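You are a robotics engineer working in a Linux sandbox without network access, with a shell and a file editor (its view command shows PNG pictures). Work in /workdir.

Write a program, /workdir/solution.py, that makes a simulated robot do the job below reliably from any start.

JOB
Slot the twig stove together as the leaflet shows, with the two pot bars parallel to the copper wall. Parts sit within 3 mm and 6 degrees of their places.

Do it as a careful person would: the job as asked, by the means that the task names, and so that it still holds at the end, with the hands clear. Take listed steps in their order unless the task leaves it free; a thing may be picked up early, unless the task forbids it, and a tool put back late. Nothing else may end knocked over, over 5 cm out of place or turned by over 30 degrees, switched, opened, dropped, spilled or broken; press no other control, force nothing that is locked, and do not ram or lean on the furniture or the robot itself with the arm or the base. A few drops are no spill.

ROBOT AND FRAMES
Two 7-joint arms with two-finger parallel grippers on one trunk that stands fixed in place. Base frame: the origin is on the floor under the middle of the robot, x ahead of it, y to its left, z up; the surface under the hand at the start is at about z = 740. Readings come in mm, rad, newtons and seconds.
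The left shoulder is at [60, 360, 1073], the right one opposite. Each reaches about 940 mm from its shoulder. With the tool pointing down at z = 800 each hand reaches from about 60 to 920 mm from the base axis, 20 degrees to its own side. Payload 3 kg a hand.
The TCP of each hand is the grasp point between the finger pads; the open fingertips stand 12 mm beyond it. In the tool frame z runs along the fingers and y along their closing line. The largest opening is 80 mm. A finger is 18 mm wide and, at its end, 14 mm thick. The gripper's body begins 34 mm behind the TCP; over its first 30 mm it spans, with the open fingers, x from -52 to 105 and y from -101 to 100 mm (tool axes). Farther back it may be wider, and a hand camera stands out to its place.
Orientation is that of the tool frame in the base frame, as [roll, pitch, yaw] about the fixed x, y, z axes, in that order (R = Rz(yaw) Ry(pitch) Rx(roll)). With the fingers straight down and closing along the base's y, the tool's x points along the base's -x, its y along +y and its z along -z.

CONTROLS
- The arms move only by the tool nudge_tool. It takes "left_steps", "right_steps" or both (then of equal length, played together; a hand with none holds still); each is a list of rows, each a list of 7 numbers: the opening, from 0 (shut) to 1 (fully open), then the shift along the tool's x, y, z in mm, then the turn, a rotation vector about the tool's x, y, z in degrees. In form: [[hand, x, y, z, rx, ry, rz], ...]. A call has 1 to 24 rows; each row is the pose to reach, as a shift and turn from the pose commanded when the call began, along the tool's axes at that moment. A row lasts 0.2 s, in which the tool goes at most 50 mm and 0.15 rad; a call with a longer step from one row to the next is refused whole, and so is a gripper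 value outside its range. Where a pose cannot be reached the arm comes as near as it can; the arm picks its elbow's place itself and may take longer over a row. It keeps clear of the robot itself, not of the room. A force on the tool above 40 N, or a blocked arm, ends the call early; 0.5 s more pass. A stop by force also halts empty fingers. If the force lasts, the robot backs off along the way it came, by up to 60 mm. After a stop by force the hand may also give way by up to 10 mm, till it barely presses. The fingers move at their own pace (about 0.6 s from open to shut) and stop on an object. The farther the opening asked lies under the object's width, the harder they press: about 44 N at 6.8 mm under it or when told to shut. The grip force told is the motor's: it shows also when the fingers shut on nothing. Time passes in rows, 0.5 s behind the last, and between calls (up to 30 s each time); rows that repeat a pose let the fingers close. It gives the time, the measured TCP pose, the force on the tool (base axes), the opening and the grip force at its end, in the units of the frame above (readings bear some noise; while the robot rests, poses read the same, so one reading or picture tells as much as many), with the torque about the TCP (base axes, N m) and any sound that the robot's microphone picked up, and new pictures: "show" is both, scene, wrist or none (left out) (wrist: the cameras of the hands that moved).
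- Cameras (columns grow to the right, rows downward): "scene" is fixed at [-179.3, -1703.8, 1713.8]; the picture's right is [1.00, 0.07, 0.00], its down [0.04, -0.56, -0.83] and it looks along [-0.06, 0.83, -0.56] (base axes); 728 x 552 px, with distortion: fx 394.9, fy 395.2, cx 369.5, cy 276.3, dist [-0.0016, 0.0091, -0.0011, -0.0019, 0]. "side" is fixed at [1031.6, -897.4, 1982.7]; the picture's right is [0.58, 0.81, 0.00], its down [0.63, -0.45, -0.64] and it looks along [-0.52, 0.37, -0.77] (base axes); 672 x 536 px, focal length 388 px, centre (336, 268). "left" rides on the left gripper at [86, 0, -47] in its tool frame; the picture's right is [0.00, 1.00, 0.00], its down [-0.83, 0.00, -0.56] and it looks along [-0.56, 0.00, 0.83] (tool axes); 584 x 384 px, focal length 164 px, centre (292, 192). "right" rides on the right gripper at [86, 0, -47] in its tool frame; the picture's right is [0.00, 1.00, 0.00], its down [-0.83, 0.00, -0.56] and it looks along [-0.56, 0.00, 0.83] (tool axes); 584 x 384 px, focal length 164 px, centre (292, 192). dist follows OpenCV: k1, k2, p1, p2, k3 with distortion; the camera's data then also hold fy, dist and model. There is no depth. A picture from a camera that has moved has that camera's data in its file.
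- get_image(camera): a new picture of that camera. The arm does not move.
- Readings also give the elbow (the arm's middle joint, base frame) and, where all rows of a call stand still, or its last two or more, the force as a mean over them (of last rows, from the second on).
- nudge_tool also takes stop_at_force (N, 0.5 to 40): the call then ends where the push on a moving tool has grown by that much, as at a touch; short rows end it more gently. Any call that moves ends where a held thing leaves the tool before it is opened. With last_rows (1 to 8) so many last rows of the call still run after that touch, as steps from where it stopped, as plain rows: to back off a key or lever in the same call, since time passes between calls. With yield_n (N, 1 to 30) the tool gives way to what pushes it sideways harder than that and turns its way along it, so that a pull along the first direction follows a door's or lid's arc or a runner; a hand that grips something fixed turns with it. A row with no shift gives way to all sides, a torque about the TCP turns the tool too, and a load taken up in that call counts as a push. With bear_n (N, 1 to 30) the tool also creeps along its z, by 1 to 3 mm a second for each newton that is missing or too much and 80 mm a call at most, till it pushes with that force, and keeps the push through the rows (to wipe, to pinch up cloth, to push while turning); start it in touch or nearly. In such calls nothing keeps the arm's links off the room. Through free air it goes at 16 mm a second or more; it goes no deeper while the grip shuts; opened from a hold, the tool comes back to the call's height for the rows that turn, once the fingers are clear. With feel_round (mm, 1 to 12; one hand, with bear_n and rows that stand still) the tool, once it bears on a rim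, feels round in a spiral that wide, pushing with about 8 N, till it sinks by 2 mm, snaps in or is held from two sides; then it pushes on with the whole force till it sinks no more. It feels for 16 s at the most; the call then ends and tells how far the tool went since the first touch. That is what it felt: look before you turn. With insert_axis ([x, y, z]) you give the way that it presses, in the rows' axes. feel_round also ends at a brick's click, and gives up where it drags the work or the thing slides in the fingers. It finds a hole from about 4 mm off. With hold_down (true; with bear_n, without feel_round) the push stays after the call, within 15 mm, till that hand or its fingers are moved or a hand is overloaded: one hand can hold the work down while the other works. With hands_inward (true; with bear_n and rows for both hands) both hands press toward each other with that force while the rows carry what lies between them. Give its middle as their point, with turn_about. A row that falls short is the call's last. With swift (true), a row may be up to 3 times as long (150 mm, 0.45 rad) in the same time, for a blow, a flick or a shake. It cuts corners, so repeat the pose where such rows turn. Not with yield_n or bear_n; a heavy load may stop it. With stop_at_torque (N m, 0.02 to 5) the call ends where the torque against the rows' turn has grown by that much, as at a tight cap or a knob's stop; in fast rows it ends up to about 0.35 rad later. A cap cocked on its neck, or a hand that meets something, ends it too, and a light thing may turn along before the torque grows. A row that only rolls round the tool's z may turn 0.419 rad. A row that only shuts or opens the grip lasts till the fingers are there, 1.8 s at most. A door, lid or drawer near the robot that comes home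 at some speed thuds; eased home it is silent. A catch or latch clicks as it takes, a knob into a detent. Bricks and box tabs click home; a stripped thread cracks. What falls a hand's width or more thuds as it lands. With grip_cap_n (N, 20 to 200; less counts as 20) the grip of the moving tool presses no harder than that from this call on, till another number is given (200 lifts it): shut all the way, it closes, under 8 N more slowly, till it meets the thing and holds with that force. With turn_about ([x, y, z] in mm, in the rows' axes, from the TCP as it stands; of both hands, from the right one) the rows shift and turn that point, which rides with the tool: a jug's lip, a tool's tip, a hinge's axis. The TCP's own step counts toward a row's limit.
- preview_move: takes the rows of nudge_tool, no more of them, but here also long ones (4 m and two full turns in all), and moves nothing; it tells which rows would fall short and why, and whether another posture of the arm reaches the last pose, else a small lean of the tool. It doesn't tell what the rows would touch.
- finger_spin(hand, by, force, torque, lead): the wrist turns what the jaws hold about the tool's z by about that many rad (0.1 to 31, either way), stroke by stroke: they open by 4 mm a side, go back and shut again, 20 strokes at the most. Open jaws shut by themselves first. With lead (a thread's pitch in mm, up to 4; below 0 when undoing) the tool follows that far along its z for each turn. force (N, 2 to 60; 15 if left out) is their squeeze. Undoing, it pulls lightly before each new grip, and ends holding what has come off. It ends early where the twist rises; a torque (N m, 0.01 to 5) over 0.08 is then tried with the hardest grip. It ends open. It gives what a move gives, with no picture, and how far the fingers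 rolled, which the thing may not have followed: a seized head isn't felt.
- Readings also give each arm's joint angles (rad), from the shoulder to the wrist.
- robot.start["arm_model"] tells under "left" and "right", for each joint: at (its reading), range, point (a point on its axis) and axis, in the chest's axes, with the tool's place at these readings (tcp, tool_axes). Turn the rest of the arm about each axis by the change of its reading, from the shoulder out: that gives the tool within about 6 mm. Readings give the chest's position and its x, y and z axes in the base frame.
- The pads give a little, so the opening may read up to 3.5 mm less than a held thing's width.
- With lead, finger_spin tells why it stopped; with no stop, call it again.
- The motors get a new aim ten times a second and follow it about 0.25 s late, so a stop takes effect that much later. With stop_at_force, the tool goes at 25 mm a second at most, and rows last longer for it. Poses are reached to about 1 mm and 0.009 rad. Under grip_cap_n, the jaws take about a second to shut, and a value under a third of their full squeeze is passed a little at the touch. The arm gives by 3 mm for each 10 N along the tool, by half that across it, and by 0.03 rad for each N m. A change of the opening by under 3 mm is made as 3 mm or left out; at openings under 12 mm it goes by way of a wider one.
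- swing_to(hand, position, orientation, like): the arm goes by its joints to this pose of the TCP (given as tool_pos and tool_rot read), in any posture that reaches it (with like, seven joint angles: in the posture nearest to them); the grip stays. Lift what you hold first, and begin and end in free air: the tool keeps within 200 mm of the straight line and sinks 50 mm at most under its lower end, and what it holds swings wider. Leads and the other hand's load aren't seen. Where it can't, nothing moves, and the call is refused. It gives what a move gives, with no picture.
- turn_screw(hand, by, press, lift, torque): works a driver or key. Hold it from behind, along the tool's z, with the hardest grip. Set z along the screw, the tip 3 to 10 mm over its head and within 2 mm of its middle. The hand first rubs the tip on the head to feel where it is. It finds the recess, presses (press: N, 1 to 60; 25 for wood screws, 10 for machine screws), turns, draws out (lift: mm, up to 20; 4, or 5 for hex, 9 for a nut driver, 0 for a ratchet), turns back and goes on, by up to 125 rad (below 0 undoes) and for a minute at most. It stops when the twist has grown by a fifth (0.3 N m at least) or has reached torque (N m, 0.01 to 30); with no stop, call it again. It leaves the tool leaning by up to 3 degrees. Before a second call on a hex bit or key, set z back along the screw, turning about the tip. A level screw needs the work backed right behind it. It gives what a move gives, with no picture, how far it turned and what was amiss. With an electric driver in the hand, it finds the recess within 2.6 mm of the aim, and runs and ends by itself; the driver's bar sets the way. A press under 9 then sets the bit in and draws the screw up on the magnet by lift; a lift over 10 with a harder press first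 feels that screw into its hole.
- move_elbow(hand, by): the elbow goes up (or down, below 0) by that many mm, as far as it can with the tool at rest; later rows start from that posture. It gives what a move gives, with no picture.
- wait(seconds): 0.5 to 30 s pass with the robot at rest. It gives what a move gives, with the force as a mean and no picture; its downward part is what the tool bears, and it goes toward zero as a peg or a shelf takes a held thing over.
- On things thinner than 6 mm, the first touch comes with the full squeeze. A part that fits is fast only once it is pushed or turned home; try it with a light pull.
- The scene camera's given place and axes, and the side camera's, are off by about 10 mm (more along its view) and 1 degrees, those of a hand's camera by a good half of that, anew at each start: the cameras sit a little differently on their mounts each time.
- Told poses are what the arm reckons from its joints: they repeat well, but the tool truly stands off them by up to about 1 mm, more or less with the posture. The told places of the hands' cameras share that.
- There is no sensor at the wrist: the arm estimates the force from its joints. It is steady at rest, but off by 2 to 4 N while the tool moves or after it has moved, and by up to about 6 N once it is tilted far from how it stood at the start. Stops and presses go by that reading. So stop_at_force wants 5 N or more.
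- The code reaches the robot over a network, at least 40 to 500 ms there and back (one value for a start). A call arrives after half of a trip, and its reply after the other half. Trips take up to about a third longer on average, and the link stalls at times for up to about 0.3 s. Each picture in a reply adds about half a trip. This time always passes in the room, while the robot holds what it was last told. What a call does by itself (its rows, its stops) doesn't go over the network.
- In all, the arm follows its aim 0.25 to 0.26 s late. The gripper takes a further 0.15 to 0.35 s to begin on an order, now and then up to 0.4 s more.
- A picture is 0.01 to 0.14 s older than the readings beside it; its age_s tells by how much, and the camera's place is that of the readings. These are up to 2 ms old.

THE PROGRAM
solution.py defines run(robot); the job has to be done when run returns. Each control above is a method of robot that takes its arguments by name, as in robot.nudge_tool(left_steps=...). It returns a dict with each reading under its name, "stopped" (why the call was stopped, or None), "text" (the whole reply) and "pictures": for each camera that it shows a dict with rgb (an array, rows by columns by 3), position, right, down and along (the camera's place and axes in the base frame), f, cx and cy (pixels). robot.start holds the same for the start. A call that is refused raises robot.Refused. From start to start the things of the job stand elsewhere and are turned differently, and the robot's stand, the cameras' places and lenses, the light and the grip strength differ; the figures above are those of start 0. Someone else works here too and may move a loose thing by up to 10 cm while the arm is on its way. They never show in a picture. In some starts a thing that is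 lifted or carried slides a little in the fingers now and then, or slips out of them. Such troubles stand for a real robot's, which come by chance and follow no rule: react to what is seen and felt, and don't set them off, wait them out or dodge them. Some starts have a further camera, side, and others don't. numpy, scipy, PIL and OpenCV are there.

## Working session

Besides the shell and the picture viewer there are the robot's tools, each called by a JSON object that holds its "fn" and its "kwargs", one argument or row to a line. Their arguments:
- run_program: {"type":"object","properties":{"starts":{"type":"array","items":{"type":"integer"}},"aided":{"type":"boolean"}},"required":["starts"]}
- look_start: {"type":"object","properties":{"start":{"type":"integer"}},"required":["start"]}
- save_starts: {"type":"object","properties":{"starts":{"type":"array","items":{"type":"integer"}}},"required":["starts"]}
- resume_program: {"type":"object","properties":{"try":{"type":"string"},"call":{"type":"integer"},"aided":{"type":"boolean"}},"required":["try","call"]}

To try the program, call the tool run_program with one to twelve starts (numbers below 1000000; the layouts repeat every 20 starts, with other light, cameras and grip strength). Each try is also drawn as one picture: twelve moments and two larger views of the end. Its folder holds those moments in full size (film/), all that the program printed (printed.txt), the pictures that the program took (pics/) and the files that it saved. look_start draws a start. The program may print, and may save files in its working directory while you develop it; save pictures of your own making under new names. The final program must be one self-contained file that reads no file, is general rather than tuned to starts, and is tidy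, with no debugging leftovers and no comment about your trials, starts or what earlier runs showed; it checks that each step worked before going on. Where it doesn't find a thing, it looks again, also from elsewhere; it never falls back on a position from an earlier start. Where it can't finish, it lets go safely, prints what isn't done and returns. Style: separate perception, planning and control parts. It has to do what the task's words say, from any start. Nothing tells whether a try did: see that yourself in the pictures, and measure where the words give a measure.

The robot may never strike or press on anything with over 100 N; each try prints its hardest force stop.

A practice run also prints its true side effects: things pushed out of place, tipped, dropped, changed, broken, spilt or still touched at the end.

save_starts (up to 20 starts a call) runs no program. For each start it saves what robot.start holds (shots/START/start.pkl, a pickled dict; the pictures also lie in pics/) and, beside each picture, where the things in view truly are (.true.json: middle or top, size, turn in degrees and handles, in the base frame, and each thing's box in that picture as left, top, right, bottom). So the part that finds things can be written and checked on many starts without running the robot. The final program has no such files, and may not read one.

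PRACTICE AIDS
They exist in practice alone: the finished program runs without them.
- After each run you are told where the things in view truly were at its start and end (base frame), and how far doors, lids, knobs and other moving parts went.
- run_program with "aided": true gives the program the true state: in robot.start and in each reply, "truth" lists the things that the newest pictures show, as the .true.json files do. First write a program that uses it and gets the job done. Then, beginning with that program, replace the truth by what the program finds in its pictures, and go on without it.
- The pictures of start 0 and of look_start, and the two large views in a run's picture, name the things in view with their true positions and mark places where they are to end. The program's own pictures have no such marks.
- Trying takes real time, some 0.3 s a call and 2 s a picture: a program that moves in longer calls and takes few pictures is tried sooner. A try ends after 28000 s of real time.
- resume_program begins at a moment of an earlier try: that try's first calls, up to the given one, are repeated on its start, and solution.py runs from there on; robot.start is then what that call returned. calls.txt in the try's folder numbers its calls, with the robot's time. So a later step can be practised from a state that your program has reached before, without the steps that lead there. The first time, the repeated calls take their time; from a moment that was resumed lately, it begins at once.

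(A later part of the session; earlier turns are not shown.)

```bash
cd /workdir && cat src/20_shapes.py src/40_scene.py
```

```text
# =============================================================================
# Model: the kit and the hands
# =============================================================================

PITCH = 54.0          # from the stove's middle to a post, along each side
PLATE_TOP = 12.0      # heights on the stove, from under the pan's feet
SOCKET_TOP = 32.0
POST_LENGTH = 102.0   # without its pin
WALL_HEIGHT = 81.0
BAR_HEIGHT = 23.4
COLLAR_TOP = 18.5     # heights on the frame
NOTCH_FLOOR = 6.5
BAR_REST = 3.5
NOTCH_OFFSET = 22.0
BOARD_HALF = (149.3, 379.5)
BOARD_THICKNESS = 9.0
HOLDER_HEIGHT = 14.0
TABLE_HEIGHT = 740.0
UPRIGHT, ON_ITS_SIDE, UPSIDE_DOWN = 0 * X, 90 * X, 180 * X


class Shape:
    """A kind of part: its solid, points along its edges, and the turns that leave it alike.

    Its origin is in the middle of its underside, as it stands in the stove.
    """

    def __init__(self, name, turns=1):
        self.name = name
        self.alike = [pose(vector=Z * 360 * k / turns) for k in range(turns)]
        self.rests = [UPRIGHT]    # the ways in which it can lie on a flat surface
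        self.pierced = False      # whether it is a plate with holes along its y
        self.solid = Boxes()
        self.points = np.zeros((0, 3))
        self.tangents = np.zeros((0, 3))

    def nearest_alike(self, place, other):
        """Of the poses that look like this one, the one that is turned most like the other."""
        return min((place @ turned for turned in self.alike), key=lambda alike: distance(alike, other)[1])

    def mismatch(self, place, other):
        """The farthest that any point of the shape is moved between two poses."""
        moves = apply(self.nearest_alike(place, other), self.points) - apply(other, self.points)
        return np.linalg.norm(moves, axis=1).max()

    @property
    def middle(self):
        return Z * self.solid.highest() / 2

    def lying(self, rests, tilts=(0,)):
        """Its poses on a surface: each way of resting, tilted to each side, unless it looks like another."""
        poses = []
        for rest, tilt, axis in itertools.product(rests, tilts, (X, Y, -X, -Y)):
            turned = pose(vector=tilt * axis) @ pose(vector=rest) @ pose(-self.middle)
            if all((turned @ alike)[2, :3] @ other[2, :3] < 0.999 for other in poses for alike in self.alike):
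                poses.append(shifted(turned, -Z * self.solid.at(turned).lowest()))
        return poses

    def headings(self, rest, step):
        """A way of lying, turned to every heading that looks different; no point moves by over a step."""
        repeats = sum(np.allclose((rest @ turned)[2, :3], rest[2, :3], atol=1e-6) for turned in self.alike)
        count = np.ceil(24 / repeats * max(1, self.mismatch(pose(vector=15 * Z) @ rest, rest) / step / 1.5))
        return [pose(vector=Z * 360 / repeats * k / count) @ rest for k in np.arange(count)]

    def include(self, other, place):
        self.solid += other.solid.at(place)
        self.add_edge(apply(place, other.points), other.tangents @ place[:3, :3].T)

    def block(self, *ranges):
        self.solid += Boxes.spanning(ranges)

    def tube(self, x, y, outer, inner, z0, z1):
        (ox, oy), (ix, iy) = np.broadcast_to(outer, 2), np.broadcast_to(inner, 2)
        for s in SIGNS:
            self.block(x + s * ix, x + s * ox, y - oy, y + oy, z0, z1)
            self.block(x - ox, x + ox, y + s * iy, y + s * oy, z0, z1)

    def round_tube(self, outer, inner, z0, z1, staves=16):
        half = outer * np.pi / staves
        for k in range(staves):
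            stave = Boxes.spanning((inner - 0.3, outer - 0.6, -half, half, z0, z1))
            self.solid += stave.at(pose(vector=Z * 360 * k / staves))

    def add_edge(self, points, tangents):
        self.points = np.r_[self.points, points]
        self.tangents = np.r_[self.tangents, np.broadcast_to(tangents, points.shape)]

    def line(self, a, b, spacing=4.0):
        way = np.subtract(b, a)
        count = max(1, round(np.linalg.norm(way) / spacing))
        self.add_edge(a + np.outer((np.arange(count) + 0.75) / (count + 0.5), way), unit(way))

    def rectangle(self, x, y, z, half, spacing=4.0):
        hx, hy = np.broadcast_to(half, 2)
        for s in SIGNS:
            self.line((x - hx, y + s * hy, z), (x + hx, y + s * hy, z), spacing)
            self.line((x + s * hx, y - hy, z), (x + s * hx, y + hy, z), spacing)

    def uprights(self, x, y, z0, z1, half):
        hx, hy = np.broadcast_to(half, 2)
        for i, j in CORNERS:
            self.line((x + i * hx, y + j * hy, z0), (x + i * hx, y + j * hy, z1))

    def profile(self, corners, half_thickness):
        """The edges of an upright plate, from the (x, z) corners of its right half."""
        corners = corners + [(-x, z) for x, z in reversed(corners)]
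        for (x0, z0), (x1, z1) in zip(corners, np.roll(corners, 1, axis=0)):
            self.line((x0, -half_thickness / 2, z0), (x0, half_thickness / 2, z0), 0.5)
            for y in (-half_thickness, half_thickness):
                self.line((x0, y, z0), (x1, y, z1))

    def circle(self, centre, radius, count, u=X, v=Y):
        angles = np.arange(count) * 2 * np.pi / count
        cos, sin = np.cos(angles)[:, None], np.sin(angles)[:, None]
        self.add_edge(centre + radius * (cos * u + sin * v), cos * v - sin * u)


def make_pan():
    shape = Shape("ash pan", 4)
    shape.block(-72, 72, -72, 72, PLATE_TOP - 2, PLATE_TOP)
    shape.block(-60, 60, -60, 60, 0, PLATE_TOP)
    for z in (PLATE_TOP - 1.8, PLATE_TOP - 0.6):
        shape.rectangle(0, 0, z, 72.1)
    for x, y in np.multiply(CORNERS, PITCH):
        shape.tube(x, y, 11.2, 9.7, PLATE_TOP - 1, SOCKET_TOP)
        shape.uprights(x, y, PLATE_TOP, SOCKET_TOP, 11.2)
        for z, half in ((SOCKET_TOP - 0.3, 11.2), (SOCKET_TOP, 9.7), (PLATE_TOP, 11.2)):
            shape.rectangle(x, y, z, half, 5)
    shape.round_tube(39, 37, PLATE_TOP - 1, 16)
    for radius, z in itertools.product((38.8, 37.2), (PLATE_TOP, 16)):
        shape.circle(Z * z, radius, 32)
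    return shape


def make_basket():
    shape = Shape("fire basket", 24)
    shape.rests += [ON_ITS_SIDE, UPSIDE_DOWN]
    shape.round_tube(35.8, 34.4, 0, 33.6)
    for yaw in (0, 30, 60):
        shape.solid += Boxes.spanning((-25, 25, -25, 25, 0, 2)).at(pose(vector=Z * yaw))
    for radius, z in ((35.8, 33.6), (34.4, 33.6), (35.8, 0.3)):
        shape.circle(Z * z, radius, 48)
    return shape


def make_post():
    shape = Shape("corner post", 4)
    shape.rests.append(ON_ITS_SIDE)
    shape.block(-8, 8, -8, 8, 1.5, POST_LENGTH)
    shape.block(-3.3, 3.3, -3.3, 3.3, POST_LENGTH, POST_LENGTH + 8)
    shape.uprights(0, 0, 2, POST_LENGTH, 8)
    shape.rectangle(0, 0, 1.5, 8, 2)
    shape.circle(Z * (POST_LENGTH + 10), 1.5, 8)
    for face, s in itertools.product(shape.alike, SIGNS):
        shape.line(*apply(face, [(8, s * 1.3, 6), (8, s * 1.3, 92)]), 10)
        shape.line(*apply(face, [(8, s * 2.85, POST_LENGTH), (8, s * 8, POST_LENGTH)]), 1.3)
        shape.line(*apply(face, [(8, s * 2.85, POST_LENGTH), (4, s * 2.85, POST_LENGTH)]))
    return shape


def make_wall(name):
    shape = Shape(name, 2)
    shape.alike += [turned @ pose(Z * WALL_HEIGHT, 180 * X) for turned in shape.alike]
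    shape.rests, shape.pierced = [ON_ITS_SIDE], True
    shape.block(-49.3, 49.3, -1, 1, 3, WALL_HEIGHT - 3)
    shape.block(-46.4, 46.4, -1, 1, 0, WALL_HEIGHT)
    shape.profile([(46.4, 0), (49.3, 3), (49.3, WALL_HEIGHT - 3), (46.4, WALL_HEIGHT)], 1)
    return shape


def make_vented_wall():
    shape = make_wall("vented wall")
    for x, y, z in itertools.product(range(-30, 31, 15), SIGNS, (14, WALL_HEIGHT - 14)):
        shape.circle(np.array([x, y, z]), 3.3, 6, X, Z)
    return shape


def make_copper_wall():
    shape = make_wall("copper wall")
    middle = WALL_HEIGHT / 2
    for y, s in CORNERS:
        shape.line((-18, y, middle + 21 * s), (18, y, middle + 21 * s))
        shape.line((27 * s, y, middle - 13), (27 * s, y, middle + 13))
    return shape


def make_frame():
    """The pot bars lie along its x, in the notches of the collar."""
    shape = Shape("top frame", 2)
    shape.tube(0, 0, 63.85, 40, 0.4, 2.4)
    shape.tube(0, 0, 42.5, 40, 0, NOTCH_FLOOR)
    for z, half, spacing in ((2.4, 63.85, 5), (0.4, 63.85, 5), (0.4, 40, 5), (3.1, 42.5, 8)):
        shape.rectangle(0, 0, z, half, spacing)
    near, far = NOTCH_OFFSET - 2.6, NOTCH_OFFSET + 2.6
    for s in SIGNS:
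        shape.block(-42.5, 42.5, s * 40, s * 42.5, 0, COLLAR_TOP)
        for y0, y1 in ((-42.5, -far), (-near, near), (far, 42.5)):
            shape.block(s * 40, s * 42.5, y0, y1, 0, COLLAR_TOP)
            for half in (40, 42.5):
                shape.line((s * half, y0 + 2, COLLAR_TOP), (s * half, y1 - 2, COLLAR_TOP), 5)
        for half in (40, 42.5):
            shape.line((-half, s * half, COLLAR_TOP), (half, s * half, COLLAR_TOP), 5)
    for i, j in CORNERS:
        shape.circle(np.array([i * PITCH, j * PITCH, 1.2]), 4.2, 10)
    return shape


def make_bar():
    """Its two feet straddle the collar."""
    shape = Shape("pot bar", 2)
    shape.rests.append(ON_ITS_SIDE)
    shape.block(-55, 55, -2, 2, 3, BAR_HEIGHT)
    for s in SIGNS:
        shape.block(s * 43.5, s * 58, -2, 2, 0, BAR_HEIGHT - 3)
    shape.profile([(43.5, 3), (43.5, 0), (58, 0), (58, BAR_HEIGHT - 3), (55, BAR_HEIGHT)], 2)
    return shape


PAN, BASKET, POST, FRAME = make_pan(), make_basket(), make_post(), make_frame()
VENTED_WALL, COPPER_WALL, BAR = make_vented_wall(), make_copper_wall(), make_bar()
WALLS = (VENTED_WALL, COPPER_WALL)

# The board's holders: the kinds of part that each takes, and that part's pose on the board.
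HOLDERS = ([((POST,), pose((-95, -135 - 60 * k, 0))) for k in range(4)]
           + [(WALLS, pose((-90 + 65 * k, 280, 0), -90 * Z)) for k in range(4)]
           + [((BAR,), pose((50, -285 - 55 * k, 0))) for k in range(2)])


def make_board():
    """Its origin is on its top; its x points away from the robot."""
    shape = Shape("board")
    shape.rectangle(0, 0, 0, BOARD_HALF, 12)
    for kinds, place in HOLDERS:
        x, y = place[:2, 3]
        half = {POST: (15, 15), BAR: (65.5, 8.3)}.get(kinds[0], (7.4, 57))
        height = 8 if BAR in kinds else HOLDER_HEIGHT
        slot = np.subtract(half, 4.9)
        shape.tube(x, y, half, slot, 0, height)
        for z, rim in ((0, half), (height, half), (height, slot)):
            shape.rectangle(x, y, z, rim, 8)
    return shape


BOARD = make_board()

# In the board's frame: the board and the table; the bench to their right, the wall to their left,
# and the room that the leaflet may take up behind the board.
LEAFLET_FOOT = pose((165, 0, -BOARD_THICKNESS), 25 * Y)
GROUND = Boxes.spanning((-150, 150, -380, 380, -40, 0), (-215, 400, -570, 570, -60, -BOARD_THICKNESS))
SURROUNDINGS = (GROUND + Boxes.spanning((-400, 600, -900, -560, -700, 150), (-1200, 600, 555, 900, -700, 900))
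                + Boxes.spanning((0, 200, -360, 360, 0, 310)).at(LEAFLET_FOOT))

# The hand in its tool frame: body, back, camera, the camera's stalk and wrist.
HAND_BODY = Boxes.spanning((-23, 23, -101, 101, -64, -35), (-32, 32, -104, 104, -108, -64),
                           (-52, -23, -17, 17, -82, -35))
HAND_CAMERA = Boxes.spanning((72, 108, -15, 15, -74, -34), (50, 72, -9, 9, -80, -58), (23, 50, -9, 9, -92, -68))
WRIST = Boxes.spanning((-46, 46, -46, 46, -265, -108))
CAMERA_MOUNT = compose((86, 0, -47), turn(-34.25 * Y) @ turn(90 * Z))
FULL_OPENING = 80.0
FINGERTIP, PAD_END = 12.3, 6.5    # from the TCP to the finger's end, and to the last spot where its pad bears well
SIDES = ("left", "right")
OTHER = {"left": "right", "right": "left"}
OUTWARD = {"left": 1, "right": -1}
SHOULDERS = {side: np.array([60.0, 360.0 * OUTWARD[side], 1073.0]) for side in SIDES}


def fingers(opening):
    y = opening / 2
    return Boxes.spanning(*[(-9, 9, s * y, s * (y + 14), -10, 11) for s in SIGNS],
                          *[(-11, 11, s * (y + 4), s * (y + 26), -36, -10) for s in SIGNS])


def finger_pads(opening):
    """The edges of the dark pads that the hand's own camera sees."""
    shape = Shape("finger pads")
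    for s in SIGNS:
        face, back = s * opening / 2, s * (opening / 2 + 9.15)
        shape.line((9, back, -2.5), (9, back, 8.5), 1.5)
        shape.line((7, back, -4.5), (-7, back, -4.5), 2)
        shape.line((9, face + s, 9.7), (9, back - s, 9.7), 1.2)
        shape.line((-9, face, -4.95), (-9, back - 2 * s, -4.95), 1.2)
    return shape


def hand_solid(opening):
    return HAND_BODY + HAND_CAMERA + WRIST + (Boxes() if opening is None else fingers(opening))


@dataclass(eq=False)
class Seat:
    """A part's place on the stove."""
    shape: Shape
    pose: np.ndarray    # in the pan's frame, whose x points away from the robot
    depth: float        # how far over its place the part first meets the stove
    guided: float       # and from how far over it the stove guides it home


def leaflet_steps():
    """The seats, step by step.  The copper wall faces the robot and the bars run along it."""
    across = -90 * Z
    top = PLATE_TOP + POST_LENGTH
    groove = top - SOCKET_TOP
    return [
        [Seat(BASKET, pose(Z * PLATE_TOP), 4, 2.2)],
        [Seat(POST, pose((-i * PITCH, j * PITCH, PLATE_TOP)), SOCKET_TOP - PLATE_TOP, 13) for i, j in CORNERS],
        [Seat(VENTED_WALL, pose((PITCH, 0, SOCKET_TOP), across), groove, 6)]
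        + [Seat(VENTED_WALL, pose((0, s * PITCH, SOCKET_TOP)), groove, 6) for s in SIGNS],
        [Seat(COPPER_WALL, pose((-PITCH, 0, SOCKET_TOP), across), groove, 6)],
        [Seat(FRAME, pose(Z * top, across), 10, 3)],
        [Seat(BAR, pose((-s * NOTCH_OFFSET, 0, top + BAR_REST), across), COLLAR_TOP - BAR_REST, 5) for s in SIGNS],
    ]


# =============================================================================
# Perception: where the things are
# =============================================================================

# Shares of a shape's outline that the pictures show.
MISSING, CONVINCING, PLAIN, BEYOND_DOUBT = 0.38, 0.5, 0.63, 0.75
STILL_THERE = {FRAME: PLAIN, BASKET: CONVINCING}    # for the parts that no holder keeps in place
WELL_IN_VIEW = 45    # outline points
NOTCHES_SEEN, PIN_SEEN = 10.0, 0.7
OTHER_WAY_ROUND = {FRAME: pose(vector=90 * Z), POST: pose(Z * (POST_LENGTH + 1.5), UPSIDE_DOWN)}
SEARCH_STEP = 6
LANDING_LEVELS = (-BOARD_THICKNESS, 0, 7, HOLDER_HEIGHT)    # the table, the board, the pan and the holders


def spot_mount(view):
    """Corrects a camera's place on its hand by where it sees the open fingers."""
    shifts = lattice(15, 1.5, *view.camera[:3, :2].T, levels=range(-24, 25, 2))
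    sums, _ = view.rate_shifts(view.tool.shape, view.tool.pose, Boxes(), shifts, 1.5)
    view.mount.pose = shifted(view.mount.pose, -shifts[sums.argmax()] @ view.tool.pose[:3, :3])


def spot_board(views, cell=6):
    """The board's rough pose, from its wood colour on the grey table; None if it is not in sight."""
    pattern = np.pad(np.ones([int(2 * half / cell) for half in BOARD_HALF], np.float32), 7)
< truncated lines 338-383 >
...."""
    spots = apply(wall, list(itertools.product((-38, 38), (-1.5, 1.5), (30, 45, 58))))
    colours = np.concatenate([sample(view.image, view.project(spots)[0][None])[0][view.shows(spots, scenery)]
                              for view in views] + [np.zeros((1, 3))])
    return np.median((colours[:, 0] - colours[:, 1]) / (colours.sum(1) + 30))


def search_area(board, around=None):
    """Spots that cover the board and its margins, in patches; all of them, or those round a place."""
    spots = np.moveaxis(np.mgrid[-186:160:SEARCH_STEP, -432:433:SEARCH_STEP, :1][..., 0], 0, -1)
    patches = [apply(board, patch.reshape(-1, 3))
               for strip in np.array_split(spots, 3) for patch in np.array_split(strip, 8, axis=1)]
    return [patch for patch in patches if around is None or abs(patch[:, 1] - around[1, 3]).min() < 120]


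def glimpses(views, shape, ways, area, scenery, levels=(0,)):
    """Seeks a shape all over an area, in the given ways of lying.  Gives the likeliest few poses, roughly."""
    rated, chosen = [], []
    for patch in area:
        middle = patch.mean(0)
        shifts = np.concatenate([patch - middle + Z * level for level in levels])
        nearest = best_first((view.shows(patch[::7] + 20 * Z, scenery + view.hands).mean()
                              / np.linalg.norm(view.camera[:3, 3] - middle), view) for view in views)[:2]
        places = [shifted(lying, middle) for way in ways for lying in shape.headings(way, SEARCH_STEP)]
        rated += scan(nearest, shape, places, Boxes(), shifts, SEARCH_STEP)
    for place in best_first(rated)[:200]:
        if (len(chosen) < 8 and all(shape.mismatch(place, other) > 12 for other in chosen)
                and shape.solid.at(place).gap(scenery) > -8):
            chosen.append(place)
    return chosen


def sightings(views, shape, ways, area, scenery):
    """Fits of a shape that stands on the board."""
    for place in glimpses(views, shape, ways, area, scenery):
        body = fit(views, shape, place, ANYHOW, scenery, FROM_AFAR)
        if body.solid.gap(scenery) > -3:
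            yield body


def let_down(shape, place, solids):
    for _ in range(4):
        place = shifted(place, -Z * shape.solid.at(place).gap(solids))
    return place


def flattened(views, body, scenery, ground):
    """The fit of a fallen part as lying flat on the ground, unless the pictures plainly prefer it as it is."""
    place = let_down(body.shape, leaning(body.pose, swing(upward_axis(body.pose), Z)), ground)
    doubt = np.reshape(LYING_FLAT, (2, 3)) @ place[:3, :3] ** 2
    flat = fit(views, body.shape, slid_to_fit(views, body.shape, place, scenery, 5, 0), doubt.ravel(), scenery, FINE)
    return flat if flat.support > body.support - 0.12 and flat.solid.gap(scenery) > -2 else body


def sightings_fallen(views, shape, area, scenery, board):
    """Fits of a part that has come to rest anyhow: in one of its ways of lying, or aslant on something."""
    solids = scenery + GROUND.at(board)
    for view in views:
        view.wipe_beyond(board @ LEAFLET_FOOT)
    for ways in [shape.lying([rest]) for rest in shape.rests] + [shape.lying(shape.rests, [t]) for t in (18, 36)]:
        for rough in glimpses(views, shape, ways, area, scenery, LANDING_LEVELS):
            for place in (rough, fit(views, shape, rough, ANYHOW, scenery, FROM_AFAR).pose):
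                place = slid_to_fit(views, shape, let_down(shape, place, solids), scenery, 14, 4)
                body = fit(views, shape, place, ANYHOW, scenery, FINE)
                if abs(body.solid.gap(solids)) < 3:
                    yield body


def sightings_stuck(views, shape, place, depth, tilts, scenery):
    """Fits of a part that has stuck on its way down to a place, or leans out of it."""
    shifts = lattice(12, 1.5, levels=np.arange(0, depth + 4, 1.5))
    places = [place @ pose(vector=X * tilt) for tilt in tilts]
    for close in best_first(scan(views, shape, places, scenery, shifts, 1.5))[:3]:
        body = fit(views, shape, close, ANYHOW, scenery)
        if body.solid.lowest() > place[2, 3] - 2:
            yield body


def or_stuck(views, body, depth, scenery):
    """The fit of a part in its slot; or as stuck on its way there, if the pictures plainly prefer that."""
    for stuck in sightings_stuck(views, body.shape, body.prior, depth, [0], scenery):
        if stuck.support > body.support + 0.05 and stuck.solid.lowest() > body.solid.lowest() + 3:
            return stuck
    return body


def most_convincing(bodies, least=CONVINCING):
    """The body that the pictures bear out best; None if they bear out none."""
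    likely = []
    for body in bodies:
        if body.support > BEYOND_DOUBT:
            return body
        if body.support > least:
            likely.append(body)
    return max(likely, key=lambda body: (body.support - MISSING) * body.in_view, default=None)


@dataclass(eq=False)
class Part:
    shape: Shape
    pose: np.ndarray       # where it was last seen or let go
    surety: float = 1.0    # the evidence so far that it lies this way round

    @property
    def middle(self):
        return apply(self.pose, self.shape.middle)

    @property
    def fallen(self):
        return abs(self.pose[2, 2]) < 0.6


def parts_in_holders(board):
    return [Part(kinds[0], board @ place) for kinds, place in HOLDERS]


class Scene:
    """What the hand cameras have found out about the board, the stove and the loose parts."""

    def __init__(self):
        self.mounts = {side: Body(CAMERA_MOUNT, AS_MOUNTED) for side in SIDES}
        self.board = self.pan = None
        self.loose = []
        self.filled = []

    @property
    def stove(self):
        shape = Shape("stove", 4)
        shape.include(PAN, pose())
        for seat in self.filled:
            shape.include(seat.shape, seat.pose)
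        return shape

    def open_among(self, seats):
        return [seat for seat in seats if seat not in self.filled]

    def parts_for(self, seat):
        """The loose parts that suit a seat; only those on the stove, if any has stuck or fallen there."""
        parts = [part for part in self.loose if part.shape is seat.shape]
        return [part for part in parts if abs(apply(inverse(self.pan), part.middle)[:2]).max() < PITCH + 15] or parts

    def loose_solids(self, without=None):
        return sum((part.shape.solid.at(part.pose) for part in self.loose if part is not without), Boxes())

    def solids(self, without=None):
        return BOARD.solid.at(self.board) + self.stove.solid.at(self.pan) + self.loose_solids(without)

    def on_board(self, place):
        return pose((*place[:2, 3], self.board[2, 3]), Z * heading(place[:3, 0]))

    def survey(self, views):
        """Finds the whole kit and calibrates the cameras on it.  Tells whether that worked."""
        headings = [self.board @ pose(vector=Z * yaw) for yaw in range(-4, 5)]
        rough = best_first(scan(views, BOARD, headings, Boxes(), lattice(24, 3), 6))[0]
        board = Body(rough, (5, 5, 0.5, 0.05, 0.05, 1), BOARD)
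        self.loose = parts_in_holders(board.pose)
        adjust(views, [board], self.loose_solids(), COARSE_TO_FINE)
        bodies = [board]
        for shape, tilts in ((PAN, [0]), (FRAME, [0]), (BASKET, [0, 14])):
            scenery, ways = sum((body.solid for body in bodies), self.loose_solids()), shape.lying([UPRIGHT], tilts)
            found = most_convincing(sightings(views, shape, ways, search_area(board.pose), scenery))
            if board.support < CONVINCING or not found:
                return False
            bodies.append(Body(shape.nearest_alike(found.pose, board.pose), ANYHOW, shape))
        adjust(views, bodies, self.loose_solids(), (8,) + COARSE_TO_FINE)
        if any(distance(view.tool.pose, view.tool.prior)[0] > 2.5 for view in views):
            return False
        self.mounts = {side: Body(mount.pose, CERTAIN) for side, mount in self.mounts.items()}
        self.board = board.pose
        self.pan = self.on_board(bodies[1].pose)
        self.loose = [Part(body.shape, body.pose) for body in bodies[2:]] + parts_in_holders(board.pose)
        self.turn_by_details(views, self.loose[0])
        walls = [part for part in self.loose if part.shape in WALLS]
        max(walls, key=lambda wall: redness(views, wall.pose, self.solids())).shape = COPPER_WALL
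        return True

    def turn_by_details(self, views, part):
        """Turns a part round where its notches or its pin have shown, on the whole, that it lies the other way."""
        if part.shape is FRAME:
            part.surety += notch_evidence(views, part.pose, self.solids(part)) / NOTCHES_SEEN
        if part.shape is POST and part.fallen:
            part.surety += pin_evidence(views, part.pose, self.solids(part)) / PIN_SEEN
        if part.surety < 0:
            part.pose, part.surety = part.pose @ OTHER_WAY_ROUND[part.shape], -part.surety

    def take_bearings(self, views):
        """Corrects the views' poses by the board and the stove.  Tells whether the stove is where it was."""
        stove = Body(self.pan, LYING_FLAT, self.stove)
        stove.pose = slid_to_fit(views, stove.shape, self.pan, self.loose_solids(), 9, 2)
        adjust(views, [Body(self.board, CERTAIN, BOARD), stove], self.loose_solids(), FINE)
        if stove.support > CONVINCING and stove.in_view > WELL_IN_VIEW:
            self.pan = self.on_board(stove.pose)
        return stove.support > MISSING or stove.in_view <= WELL_IN_VIEW

    def find_stove(self, views):
        stove, area = self.stove, search_area(self.board, self.pan)
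        found = most_convincing(sightings(views, stove, [pose()], area, BOARD.solid.at(self.board)))
        if found:
            self.pan = self.on_board(stove.nearest_alike(found.pose, self.pan))

    def single_out(self, views, part):
        """Discounts the edges of all else in the views, and gives all else as solids."""
        rest = Shape("all else")
        rest.include(BOARD, self.board)
        rest.include(self.stove, self.pan)
        for other in self.loose:
            if other is not part:
                rest.include(other.shape, other.pose)
        for view in views:
            view.discount(rest)
        return rest.solid

    def accept(self, views, part, body):
        if body:
            part.pose = body.pose
            self.turn_by_details(views, part)
        return bool(body)

    def examine(self, views, part):
        shape, scenery = part.shape, self.single_out(views, part)
        if shape in STILL_THERE:
            return fit(views, shape, slid_to_fit(views, shape, part.pose, scenery, 6, 2), ANYHOW, scenery, CLOSE)
        return fit(views, shape, part.pose, IN_A_SLOT, scenery, CLOSE)

    def confirm(self, views, part, least=CONVINCING):
        """Measures a part where it is expected.  Tells whether it is there."""
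        body = self.examine(views, part)
        return body.support > least and self.accept(views, part, body)

    def free_holders(self, part):
        places = [self.board @ place for kinds, place in HOLDERS if part.shape in kinds]
        return [place for place in places if part.shape.solid.at(place).gap(self.loose_solids(part)) > 2]

    def find(self, views, part, seats, area):
        """Seeks a part in the holders, in the seats, lying flat and aslant.  Tells whether it was found."""
        shape, scenery = part.shape, self.single_out(views, part)
        for view in views:
            view.wipe_grain()
        slots = [(place, HOLDER_HEIGHT, range(-60, 61, 5)) for place in self.free_holders(part)]
        slots += [(self.pan @ seat.pose, seat.depth, [0]) for seat in seats]
        in_slots = (or_stuck(views, fit(views, shape, place, IN_A_SLOT, scenery), depth, scenery)
                    for place, depth, _ in slots)
        elsewhere = itertools.chain(*(sightings_stuck(views, shape, *slot, scenery) for slot in slots),
                                    sightings_fallen(views, shape, area, scenery, self.board))
        found = most_convincing(in_slots, PLAIN) or most_convincing(elsewhere)
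        if found and Part(shape, found.pose).fallen:
            found = flattened(views, found, scenery, GROUND.at(self.board))
        part.surety = Part.surety
        return self.accept(views, part, found)

    def count_if_seated(self, part, seats):
        """Counts a part to the stove if it was seen in one of the seats.  Tells whether it was."""
        for seat in seats:
            place = self.pan @ seat.pose
            *aside, above = part.middle - apply(place, part.shape.middle)
            turned = distance(part.shape.nearest_alike(part.pose, place), place)[1]
            level = turned < 4 or part.shape is BASKET and part.pose[2, 2] > 0.997
            if np.hypot(*aside) < 2.8 and -4 < above < 2.5 and level:
                self.loose.remove(part)
                self.filled.append(seat)
                return True
        return False

    def confirm_seated(self, views, part, seat):
        """Measures a part that has been put into a seat.  Tells whether it sits there, and counts it if so."""
        body = or_stuck(views, self.examine(views, part), seat.depth, self.solids(part))
        return body.support > CONVINCING and self.accept(views, part, body) and self.count_if_seated(part, [seat])

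    def dislodged(self, views, seats):
        """A part that has plainly left one of these seats again, and now counts as loose; else None."""
        for seat in seats:
            part = Part(seat.shape, self.pan @ seat.pose)
            self.filled.remove(seat)
            body = self.examine(views, part)
            if body.support < MISSING and body.in_view > WELL_IN_VIEW:
                self.loose.append(part)
                return part
            self.filled.append(seat)
        return None

    def measure_held(self, views, part, tool, knocked):
        """Measures a part that may have slid down between the fingers, or turned there if it was knocked."""
        scenery, closing, in_hand = self.solids(part), tool[:3, 1], inverse(tool) @ part.pose
        down = square_to(-Z, closing)
        rated = []
        for penalty, middle, spread, turning in ((0, 0, 1, 0), (0.01, 12, (10, 1), 0),
                                                 (0.04 if knocked else 0.15, 6, (16, 5), 16)):
            places = [tool @ pose(vector=Y * angle) @ in_hand for angle in range(-turning, turning + 1)]
            shifts = middle * down + lattice(spread, 1, down, np.cross(down, closing))
            rated += [(merit - penalty, (penalty, place))
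                      for merit, place in scan(views, part.shape, places, scenery, shifts, 1)]
        moved, place = best_first(rated)[0]
        across = abs(closing @ place[:3, :3])
        doubt = np.r_[0.7 - 0.4 * across, 0.3 + 0.4 * across] * (2 if moved or knocked else 1)
        part.pose = fit(views, part.shape, place if moved else part.pose, doubt, scenery, CLOSE).pose
```

```bash
cd /workdir && cat src/50_plan.py
```

```text
# =============================================================================
# Planning: what the arms can reach, and the ways between poses
# =============================================================================

POINTING_DOWN = np.diag([-1.0, 1.0, -1.0])
UPPER_ARM, FOREARM, FOREARM_KINK = 326.6, 392.8, 12.1
WRIST_BACK, WRIST_ASIDE = 207.0, 88.0    # from the TCP to the wrist's middle
FULL_STRETCH = 716.0
ROLL_MIDDLE = {"left": -45, "right": 45}
ROLL_RANGE = 150
HEADROOM = 22.0
FREE_PACE, CARRY_PACE = 40.0, 25.0    # mm a row


class Posture:
    """How an arm stands, elbow up, with its tool at a pose."""

    def __init__(self, side, tool):
        self.tool, axis = tool, tool[:3, 2]
        self.flange = tool[:3, 3] - WRIST_BACK * axis
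        outward = square_to(self.flange - SHOULDERS[side], axis)
        self.wrist = self.flange - WRIST_ASIDE * outward
        line = self.wrist - SHOULDERS[side]
        self.stretch = np.linalg.norm(line)
        ahead, up = unit(line), square_to(Z, unit(line))
        dip = np.arccos(min(1, (self.stretch ** 2 + FOREARM ** 2 - UPPER_ARM ** 2) / (2 * self.stretch * FOREARM)))
        self.elbow = self.wrist - FOREARM * (np.cos(dip) * ahead - np.sin(dip) * up)
        forearm = turn(np.cross(up, ahead) * FOREARM_KINK) @ unit(self.wrist - self.elbow)
        self.bend = np.linalg.norm(swing(forearm, axis)) * np.sign(forearm @ outward)
        zero = unit(square_to(forearm, axis) + outward)
        self.roll = wrap(np.degrees(np.arctan2(-zero @ tool[:3, 1], -zero @ tool[:3, 0])) - ROLL_MIDDLE[side])
        self.inward = -heading(line) * OUTWARD[side]
        self.lean = swing(-Z, axis)
        about = heading(line) + ROLL_MIDDLE[side] + self.roll
        self.yaw = about + wrap(heading(turn(-self.lean) @ -tool[:3, 0]) - about)

    @property
    def strain(self):
        """A cost that grows toward the arm's limits; infinite beyond them."""
        if not (270 < self.stretch < FULL_STRETCH and abs(self.roll) < ROLL_RANGE and 5 < self.bend < 150):
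            return np.inf
        excess = self.stretch - 670, 400 - self.stretch, abs(self.roll) - 110, 30 - self.bend, self.inward - 35
        return np.maximum(excess, 0) @ (0.8, 0.1, 0.4, 1.5, 2)

    def solid(self, opening):
        middle = (self.elbow + self.wrist) / 2
        return (hand_solid(opening).at(self.tool) + Boxes.beam(2 * self.wrist - self.flange, self.flange, 50)
                + Boxes.beam(middle, self.wrist, 65) + Boxes.beam(self.elbow, middle, 90))


def pointing(place, yaw, pitch=0):
    """A tool pose: fingers down, camera looking toward the heading, pitched up toward it."""
    return compose(place, turn(Z * yaw) @ turn(-Y * pitch) @ POINTING_DOWN)


def drawn_in(side, tool):
    """The pose, moved toward the shoulder as far as is needed to bring it into reach."""
    back = unit((SHOULDERS[side] - tool[:3, 3]) * (1, 1, 0))
    return shifted(tool, 1.1 * back * max(0, Posture(side, tool).stretch - FULL_STRETCH + 1))


def leg(side, a, b, pace):
    """Poses from a to b, a row apart, turning the way round that the wrist allows."""
    first, last = Posture(side, a), Posture(side, b)
    yaw, lean = last.yaw - first.yaw, last.lean - first.lean
    if distance(a, b)[1] < 20:
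        yaw = wrap(yaw)
    rows = int(max(distance(a, b)[0] / pace, np.hypot(yaw, np.linalg.norm(lean)) / 7)) + 1
    return [compose(a[:3, 3] + share * (b[:3, 3] - a[:3, 3]),
                    turn(first.lean + share * lean) @ turn(Z * (first.yaw + share * yaw)) @ POINTING_DOWN)
            for share in np.arange(1, rows + 1) / rows]


def arc(hinge, a, b, point, rows=20):
    """Poses from a to b that lead a point of the tool round the hinge's x axis."""
    first, last = (complex(*apply(inverse(hinge) @ tool, point)[1:]) for tool in (a, b))
    turning = turn_vector(b[:3, :3] @ a[:3, :3].T)
    shares = np.arange(1, rows + 1) / rows
    return [compose(apply(hinge, (0, spot.real, spot.imag)), turn(share * turning) @ a[:3, :3]) @ pose(-point)
            for share, spot in zip(shares, first * (last / first) ** shares)]


def route(side, start, goal, load, ceiling):
    """Up, across above everything, and down.  The load is what the hand carries, in the tool's frame, or None.

    An empty hand points straight down while it turns far, since turning it aslant swings the elbow out.
    """
    moving, pace = hand_solid(FULL_OPENING) + (load or Boxes()), CARRY_PACE if load else FREE_PACE

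    def raised(tool):
        return drawn_in(side, shifted(tool, Z * max(0, ceiling - moving.at(tool).lowest())))

    first, last = Posture(side, raised(start)), Posture(side, raised(goal))
    stops = [first.tool, last.tool]
    if not load and abs(first.roll - last.roll) > 30:
        third = (last.tool[:3, 3] - first.tool[:3, 3]) / 3
        stops[1:1] = pointing(first.tool[:3, 3] + third, first.yaw), pointing(last.tool[:3, 3] - third, last.yaw)
    across = [raised(tool) for a, b in zip(stops, stops[1:]) for tool in leg(side, a, b, pace)]
    rise, fall = leg(side, start, stops[0], pace), leg(side, across[-1], goal, pace)
    return rise + rise[-1:] + across + across[-1:] + fall


def passes(side, path, other_arm):
    return all(Posture(side, tool).solid(None).gap(other_arm) > 25 for tool in path)


# =============================================================================
# Planning: grips, and places to look from
# =============================================================================

@dataclass(eq=False)
class Grip:
    pose: np.ndarray    # the tool's, in the part's frame
    width: float
    cost: float

    def opening(self, play):
        return min(FULL_OPENING, self.width + 2 * play)


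def grips_at(place, width, tilts, yaw=0, cost=0, rise=0):
    """Grips from above, tilted about the closing line.  Rise keeps a tilted finger's corner as high."""
    return [Grip(pointing(place + Z * rise * abs(tilt) / 90, yaw, tilt), width, cost + abs(tilt)) for tilt in tilts]


def side_grips(place, width, tilts, yaw):
    """Grips on a part that lies on its side; the place is given as it lies."""
    return [Grip(pose(vector=-ON_ITS_SIDE) @ grip.pose, width, grip.cost)
            for turned in (yaw, yaw + 180) for grip in grips_at(place, width, tilts, turned)]


TILTS = range(-40, 41, 10)
WALL_GRIPS = grips_at((0, 0, WALL_HEIGHT - 9), 2, TILTS)
GRIPS = {
    PAN: [grip for s in SIGNS for grip in grips_at((-PITCH, s * PITCH, 28), 22.4, (0, 15, 30), rise=9)],
    BASKET: grips_at((0, 0, 24), 72, TILTS),
    POST: grips_at((0, 0, 88), 16, range(-60, 61, 10)),
    VENTED_WALL: WALL_GRIPS,
    COPPER_WALL: WALL_GRIPS,
    FRAME: [grip for yaw in (0, 90) for s in SIGNS
            for grip in grips_at(turn(Z * yaw) @ (0, s * 41.25, 17.5), 2.5, TILTS, yaw, rise=9)],
    BAR: [grip for x in (0, -20, 20) for grip in grips_at((x, 0, 26.5), 4, TILTS, cost=abs(x), rise=6)],
}
SIDE_GRIPS = {
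    POST: [grip for z in (18, 36, 54) for grip in side_grips((0, -z, 7), 16, TILTS[::2], 90)],
    BAR: [grip for x in (-47, -30, 30, 47) for grip in side_grips((x, -11, 10), 20.4 + 3 * (abs(x) > 35), [0], 0)],
}
PICK_PLAY, RELEASE_PLAY = 9.0, 5.0    # between an open finger and the part
LOOK_HEIGHT = 45.0     # of the open hand over its grip, and
HOVER_HEIGHT = 22.0    # of a carried part over its seat's mouth, when they are measured
MEETING_APPROACH = 140.0
TIPPING_OPENING = 60.0
BESIDE_THE_WINDOW = 38.0    # where the fingers can press on the copper wall


class Tipping(NamedTuple):
    """How one finger pushes a fallen wall against a holder, and then leads its free edge up."""
    pad: np.ndarray        # where the finger meets the edge, in the tool's frame
    behind: np.ndarray     # the tool's pose before the push
    beyond: np.ndarray     # and where the push is aimed


@dataclass(eq=False)
class Transfer:
    """How one hand takes a part to its seat."""
    side: str
    part: Part
    seat: Seat
    grip: Grip
    source: np.ndarray    # the part's pose, of those that look alike
    target: np.ndarray    # its pose when seated, in the pan's frame
    lean: np.ndarray      # how the fingers tip it in its slot, where it stands too far away otherwise
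    relay: "Transfer" = None    # how the other hand takes it over, where this one cannot seat it
    tipping: Tipping = None     # how a fallen wall is first stood up at the source

    @property
    def grasp(self):
        return leaning(self.source, self.lean) @ self.grip.pose


class Planner:
    def __init__(self, scene):
        self.scene = scene

    def obstacles(self, without=None):
        return self.scene.solids(without) + SURROUNDINGS.at(self.scene.board)

    def route(self, side, start, goal, carried=None):
        load = carried and carried.part.shape.solid.at(inverse(carried.grip.pose))
        return route(side, start, goal, load, self.scene.solids(carried and carried.part).highest() + HEADROOM)

    def rest_pose(self, side, back=0):
        """Over the near side of the board's own end, out of the other arm's way."""
        return pointing((520 - back, self.scene.board[1, 3] + 400 * OUTWARD[side], 1020 + back), 0)

    def resting_arm(self, side):
        return Posture(side, self.rest_pose(side)).solid(None).grown(25)

    def hover_pose(self, transfer):
        seated = self.scene.pan @ transfer.target @ transfer.grip.pose
        return shifted(seated, Z * (transfer.seat.depth + HOVER_HEIGHT))

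    def survey_poses(self, side, lap):
        """Looks at the hand's own half of the board, turned and tilted enough to calibrate its camera."""
        if self.scene.board is None:
            return [pointing((480 + 60 * lap, 180 * OUTWARD[side], 1150), 0, 10)]
        looks = ((-60, 190, 230, -30, 25), (-30, 190, 190, -100, 0), (-30, 230, 190, 45, 0), (-90, 180, 230, -60, -12))
        return [drawn_in(side, self.scene.board @ pointing((x - 40 * lap, OUTWARD[side] * y, z + 30 * lap),
                                                           OUTWARD[side] * (yaw - 15 * lap), pitch))
                for x, y, z, yaw, pitch in looks]

    @staticmethod
    def best_hold(side, shape, place, grip, lift, play, obstacles):
        """The cheapest of a part's alike poses for this grip, and its cost."""
        rated = []
        for alike in (place @ turned for turned in shape.alike):
            tool = alike @ grip.pose
            if tool[2, 2] < 0.1:
                low, high = Posture(side, tool), Posture(side, shifted(tool, Z * lift))
                rated.append((max(low.strain, high.strain) + 0.03 * abs(low.yaw), alike, low))
        best = np.inf, None
        for cost, alike, posture in sorted(rated, key=lambda item: item[0]):
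            if cost >= best[0]:
                break
            body_gap = posture.solid(None).gap(obstacles, 15)
            finger_gap = fingers(grip.opening(play)).at(posture.tool).gap(obstacles, 4)
            if body_gap > 2 and finger_gap > -1:
                best = min(best, (cost + 15 - body_gap + 3 * (4 - finger_gap), alike), key=lambda item: item[0])
        return best

    def placings(self, side, seat, pan, obstacles):
        """The grips with which a hand can seat a part: the cost, the grip and the part's pose on the pan."""
        for grip in GRIPS[seat.shape]:
            cost, target = self.best_hold(side, seat.shape, pan @ seat.pose, grip, seat.depth + HEADROOM,
                                          RELEASE_PLAY, obstacles)
            if cost < np.inf:
                yield cost + grip.cost, grip, inverse(pan) @ target

    def transfers(self, seat, places, pan, tip):
        """The ways to bring one of the parts, each from its place, to the seat; with their merits."""
        for side in SIDES:
            around = {part: self.obstacles(part) + self.resting_arm(OTHER[side]) for part in places}
            placings = self.placings(side, seat, pan, next(iter(around.values())))
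            for (placing, grip, target), (part, place) in itertools.product(placings, places.items()):
                lean = tip * place[:3, 0] * np.sign((place[:3, 3] - SHOULDERS[side]) @ place[:3, 1])
                picking, source = self.best_hold(side, part.shape, leaning(place, lean), grip, 50, PICK_PLAY,
                                                 around[part])
                crossing = max(0, (pan[1, 3] - place[1, 3]) * OUTWARD[side])
                if picking < np.inf:
                    yield (-(picking + placing + 0.15 * crossing),
                           Transfer(side, part, seat, grip, leaning(source, -lean), target, lean))

    def relays(self, first, placings):
        """The ways for the other hand to take a part over in mid-air, each with its merit."""
        side = OTHER[first.side]
        middle = pose(self.scene.board[:3, 3] * (1, 0.5, 1) + (-80, 0, 280))
        for tilt, yaw in itertools.product((30, 45), range(0, 360, 30)):
            meeting = middle @ pose(vector=X * tilt * OUTWARD[first.side]) @ pose(vector=Z * yaw)
            giving = Posture(first.side, meeting @ first.grip.pose)
            giver = giving.solid(first.grip.width)
            for placing, grip, target in placings if giving.strain < np.inf else ():
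                taking = Posture(side, meeting @ grip.pose)
                gap = taking.solid(grip.opening(PICK_PLAY)).gap(giver, 30)
                if taking.strain < np.inf and gap > 8:
                    slant = (giving.lean @ giving.lean + taking.lean @ taking.lean) / 100
                    yield (2 * gap - placing - giving.strain - taking.strain - slant,
                           Transfer(side, first.part, first.seat, grip, meeting, target, 0 * X))

    def handovers(self, seat, part):
        """The ways to lift a fallen part with one hand and seat it with the other, each with its merit."""
        for side in SIDES:
            around = self.obstacles(part)
            placings = list(self.placings(OTHER[side], seat, self.scene.pan, around + self.resting_arm(side)))
            for grip in SIDE_GRIPS.get(part.shape, ()):
                picking, source = self.best_hold(side, part.shape, part.pose, grip, 50, PICK_PLAY,
                                                 around + self.resting_arm(OTHER[side]))
                first = Transfer(side, part, seat, grip, source, None, 0 * X)
                for merit, relay in self.relays(first, placings) if picking < np.inf else ():
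                    yield merit - picking - grip.cost, replace(first, relay=relay)

    def stands(self, wall):
        """Upright poses against the holders' sides, abreast of a fallen wall; their y points away from the holder."""
        for (kinds, place), yaw in itertools.product(HOLDERS, (0, 180)):
            holder = self.scene.board @ place @ pose(vector=Z * yaw)
            if kinds is WALLS and wall.shape in WALLS and abs(holder[:3, 0] @ wall.pose[:3, 0]) > 0.85:
                yield holder @ pose((np.clip(apply(inverse(holder), wall.middle)[0], -40, 40), 8.5, 0))

    def tippings(self, seat, wall, stand, edge):
        """The ways to stand a wall up and seat it, each with its merit.  The edge is given in the stand's frame."""
        obstacles = self.obstacles(wall)
        spots = (0, edge[1] + 12, max(1, edge[2] - 3)), (0, WALL_HEIGHT - 10, 19 if edge[2] > 8 else 1)
        for merit, transfer in self.transfers(seat, {wall: stand}, self.scene.pan, 0):
            slanted = leaning(transfer.grasp, -12 * stand[:3, 0])[:3, :3]
            pad = (Y * np.sign(slanted[:, 1] @ stand[:3, 1]) * TIPPING_OPENING / 2
                   + Z * (PAD_END + 6 * abs(slanted[2, 0])))
            tipping = Tipping(pad, *(compose(apply(stand, spot), slanted) @ pose(-pad) for spot in spots))
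            posture = Posture(transfer.side, tipping.behind)
            if posture.strain < np.inf and posture.solid(TIPPING_OPENING).gap(obstacles) > 1.5:
                yield merit - posture.strain, replace(transfer, tipping=tipping)

    def rescues(self, seat, part):
        """The ways to bring a fallen part to the seat, each with its merit."""
        yield from self.handovers(seat, part)
        for stand in self.stands(part):
            foot, edge = sorted(apply(inverse(stand) @ part.pose, (0 * Z, WALL_HEIGHT * Z)), key=Y.dot)
            if (6 if foot[2] > 8 else -4) < foot[1] < 25 and abs(edge[0]) < 25:
                yield from self.tippings(seat, part, stand, edge)

    def clearings(self, seat, part):
        """Shifts after which a fallen part could be taken, shortest first: to a holder's side, or into the open."""
        shifts = []
        for stand in self.stands(part):
            if any(self.tippings(seat, part, stand, (0, WALL_HEIGHT, 20))):
                points = apply(inverse(stand) @ part.pose, part.shape.points)
                shifts.append(stand[:3, :3] @ (-points[:, 0].mean(), 3 - points[:, 1].min(), 0))
        yield from sorted(shifts, key=np.linalg.norm)
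        rest = self.scene.solids(part).grown(10)
        for shift in sorted(lattice(90, 15), key=np.linalg.norm):
            if any(self.best_hold(side, part.shape, shifted(part.pose, shift), grip, 50, PICK_PLAY, rest)[0] < 40
                   for side in SIDES for grip in SIDE_GRIPS.get(part.shape, ())):
                yield shift

    def drags(self, seat, part):
        """The ways to slide a part that lies about flat under shut fingers: the hand, the tool's pose, the shift."""
        rest, obstacles, upward = self.scene.solids(part), self.obstacles(part), upward_axis(part.pose)
        spot = part.middle + part.pose[:3, 0] * BESIDE_THE_WINDOW * (part.shape is COPPER_WALL)
        for shift in self.clearings(seat, part) if upward[2] > 0.92 else ():
            way = shift + Z * max(0, -shift @ upward / upward[2])
            lane = [part.shape.solid.at(shifted(part.pose, share * way)) for share in np.linspace(0.1, 1, 10)]
            if (8 < np.linalg.norm(shift) < 110 and sum(lane, Boxes()).gap(rest) > -3
                    and np.all(abs(apply(inverse(self.scene.board), part.middle + shift)[:2]) < BOARD_HALF)):
                rated = []
                for side, yaw in itertools.product(SIDES, range(0, 360, 30)):
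                    tool = pointing(spot + Z * FINGERTIP, heading(shift) + yaw)
                    postures = [Posture(side, shifted(tool, by)) for by in (0, shift, Z * LOOK_HEIGHT)]
                    strain = max(posture.strain for posture in postures)
                    solids = map(Posture.solid, postures, (0, 0, FULL_OPENING))
                    if strain < np.inf and all(solid.gap(obstacles) > 0 for solid in solids):
                        rated.append((-strain - 0.1 * abs(postures[0].roll), (side, tool, shift)))
                yield from best_first(rated)

    def transfer(self, seat, parts, pan):
        """The easiest way to bring one of the parts to the seat; None if no hand can."""
        for tip in (0, 3, 5, 7) if seat.shape in WALLS else (0,):
            for best in best_first(self.transfers(seat, {part: part.pose for part in parts}, pan, tip)):
                return best
        return None

    def next_transfer(self, seats):
        """The transfer to the first of the seats that can be filled, of a fallen part if any; or None."""
        parts = self.scene.parts_for(seats[0])
        rescued = (best for part in parts if part.fallen for seat in seats
                   for best in best_first(self.rescues(seat, part)))
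        direct = (self.transfer(seat, parts, self.scene.pan) for seat in seats)
        return next(filter(None, itertools.chain(rescued, direct)), None)

    def parking(self, fallen):
        """The transfer that takes the copper wall out of a fallen wall's way, to a free holder; or None."""
        def remoteness(place):
            return np.linalg.norm(place[:3, 3] - fallen.middle)

        for wall in self.scene.loose:
            if wall.shape is COPPER_WALL and fallen.shape is VENTED_WALL:
                place = max(self.scene.free_holders(wall) + [wall.pose], key=remoteness)
                if remoteness(place) > remoteness(wall.pose) + 15:
                    holder = Seat(COPPER_WALL, inverse(self.scene.pan) @ place, HOLDER_HEIGHT, 8)
                    return self.transfer(holder, [wall], self.scene.pan)
        return None

    def shortfall(self, seats):
        """The shift toward the robot that brings the seats on the stove's far side into reach, with 5 mm to spare."""
        def needed(seat):
            return next((nearer for nearer in range(0, 46, 3)
                         if self.transfer(seat, self.scene.parts_for(seat), shifted(pan, (nearer - 5) * way))), 0)

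        pan = self.scene.pan
        way = -square_to(pan[:3, 3], Z)
        return way * max(needed(seat) for seat in seats if seat.pose[0, 3] > 0)

    def stove_grips(self, shift):
        """The ways to slide the pan, best first: the hand, the grip and the tool's pose."""
        obstacles, rated = self.obstacles(), []
        for side, grip in itertools.product(SIDES, GRIPS[PAN]):
            cost, pan = self.best_hold(side, PAN, self.scene.pan, grip, 50, RELEASE_PLAY,
                                       obstacles + self.scene.loose_solids().at(pose(-shift)))
            if cost < np.inf:
                rated.append((-cost - grip.cost, (side, grip, pan @ grip.pose)))
        return best_first(rated)

    def viewpoint(self, transfer):
        """Where the open hand looks at a part before it grips: over it, and a little beside a thin plate."""
        over = shifted(transfer.grasp, Z * LOOK_HEIGHT)
        inward = over[:3, 1] * np.sign((SHOULDERS[transfer.side] - over[:3, 3]) @ over[:3, 1])
        for aside in (25, -25) if transfer.part.shape in (*WALLS, BAR) else ():
            posture = Posture(transfer.side, shifted(over, aside * inward))
            if posture.strain < np.inf and posture.solid(FULL_OPENING).gap(self.obstacles()) > 10:
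                return posture.tool
        return over

    def lookouts(self, side, point, line, near, least):
        """Poses from which a hand's camera sees a point, best first: close by, and looking along a line.

        The length of the line is how much farther away it is worth going for that.
        """
        obstacles = self.obstacles() + self.resting_arm(OTHER[side])
        bearing, rated = heading(point - SHOULDERS[side]), []
        height = max(point[2] + 90, self.scene.board[2, 3] + 195)
        for yaw, away, higher in itertools.product(bearing + np.arange(-75, 76, 15), range(least, 391, 30), (0, 60)):
            way = turn(Z * yaw) @ X
            tool = pointing((*(point - away * way)[:2], height + higher), yaw, 15) @ pose(-CAMERA_MOUNT[:3, 3])
            posture = Posture(side, tool)
            if posture.strain < np.inf and posture.solid(FULL_OPENING).gap(obstacles) > 20:
                rated.append((-away - 2 * higher + abs(way @ line) - 3 * posture.strain
                              - 0.1 * distance(tool, near)[0], tool))
        return best_first(rated)

    def lookout(self, transfer, here, working_arm):
        """Where the free hand sees the part over its seat from the side, without being in the way; or None."""
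        side, free, hover = transfer.side, OTHER[transfer.side], self.hover_pose(transfer)
        work = self.route(side, transfer.grasp, hover, transfer)
        work += leg(side, hover, shifted(hover, -Z * (transfer.seat.depth + HOVER_HEIGHT)), 30)
        middle = apply(hover @ inverse(transfer.grip.pose), transfer.part.shape.points.mean(0))
        return next((tool for tool in self.lookouts(free, middle, 150 * hover[:3, 1], here, 210)
                     if passes(side, work[::-1], Posture(free, tool).solid(FULL_OPENING))
                     and passes(free, self.route(free, here, tool), working_arm)), None)

    def round_tour(self, side, point):
        """Poses from which a hand's camera sees a point from three sides."""
        lines = [turn(Z * (heading(point - SHOULDERS[side]) + yaw)) @ X * 700 for yaw in (-60, 0, 60)]
        stops = [tool for line in lines for tool in self.lookouts(side, point, line, pose(point), 90)[:1]]
        return stops or [self.rest_pose(side)]
```

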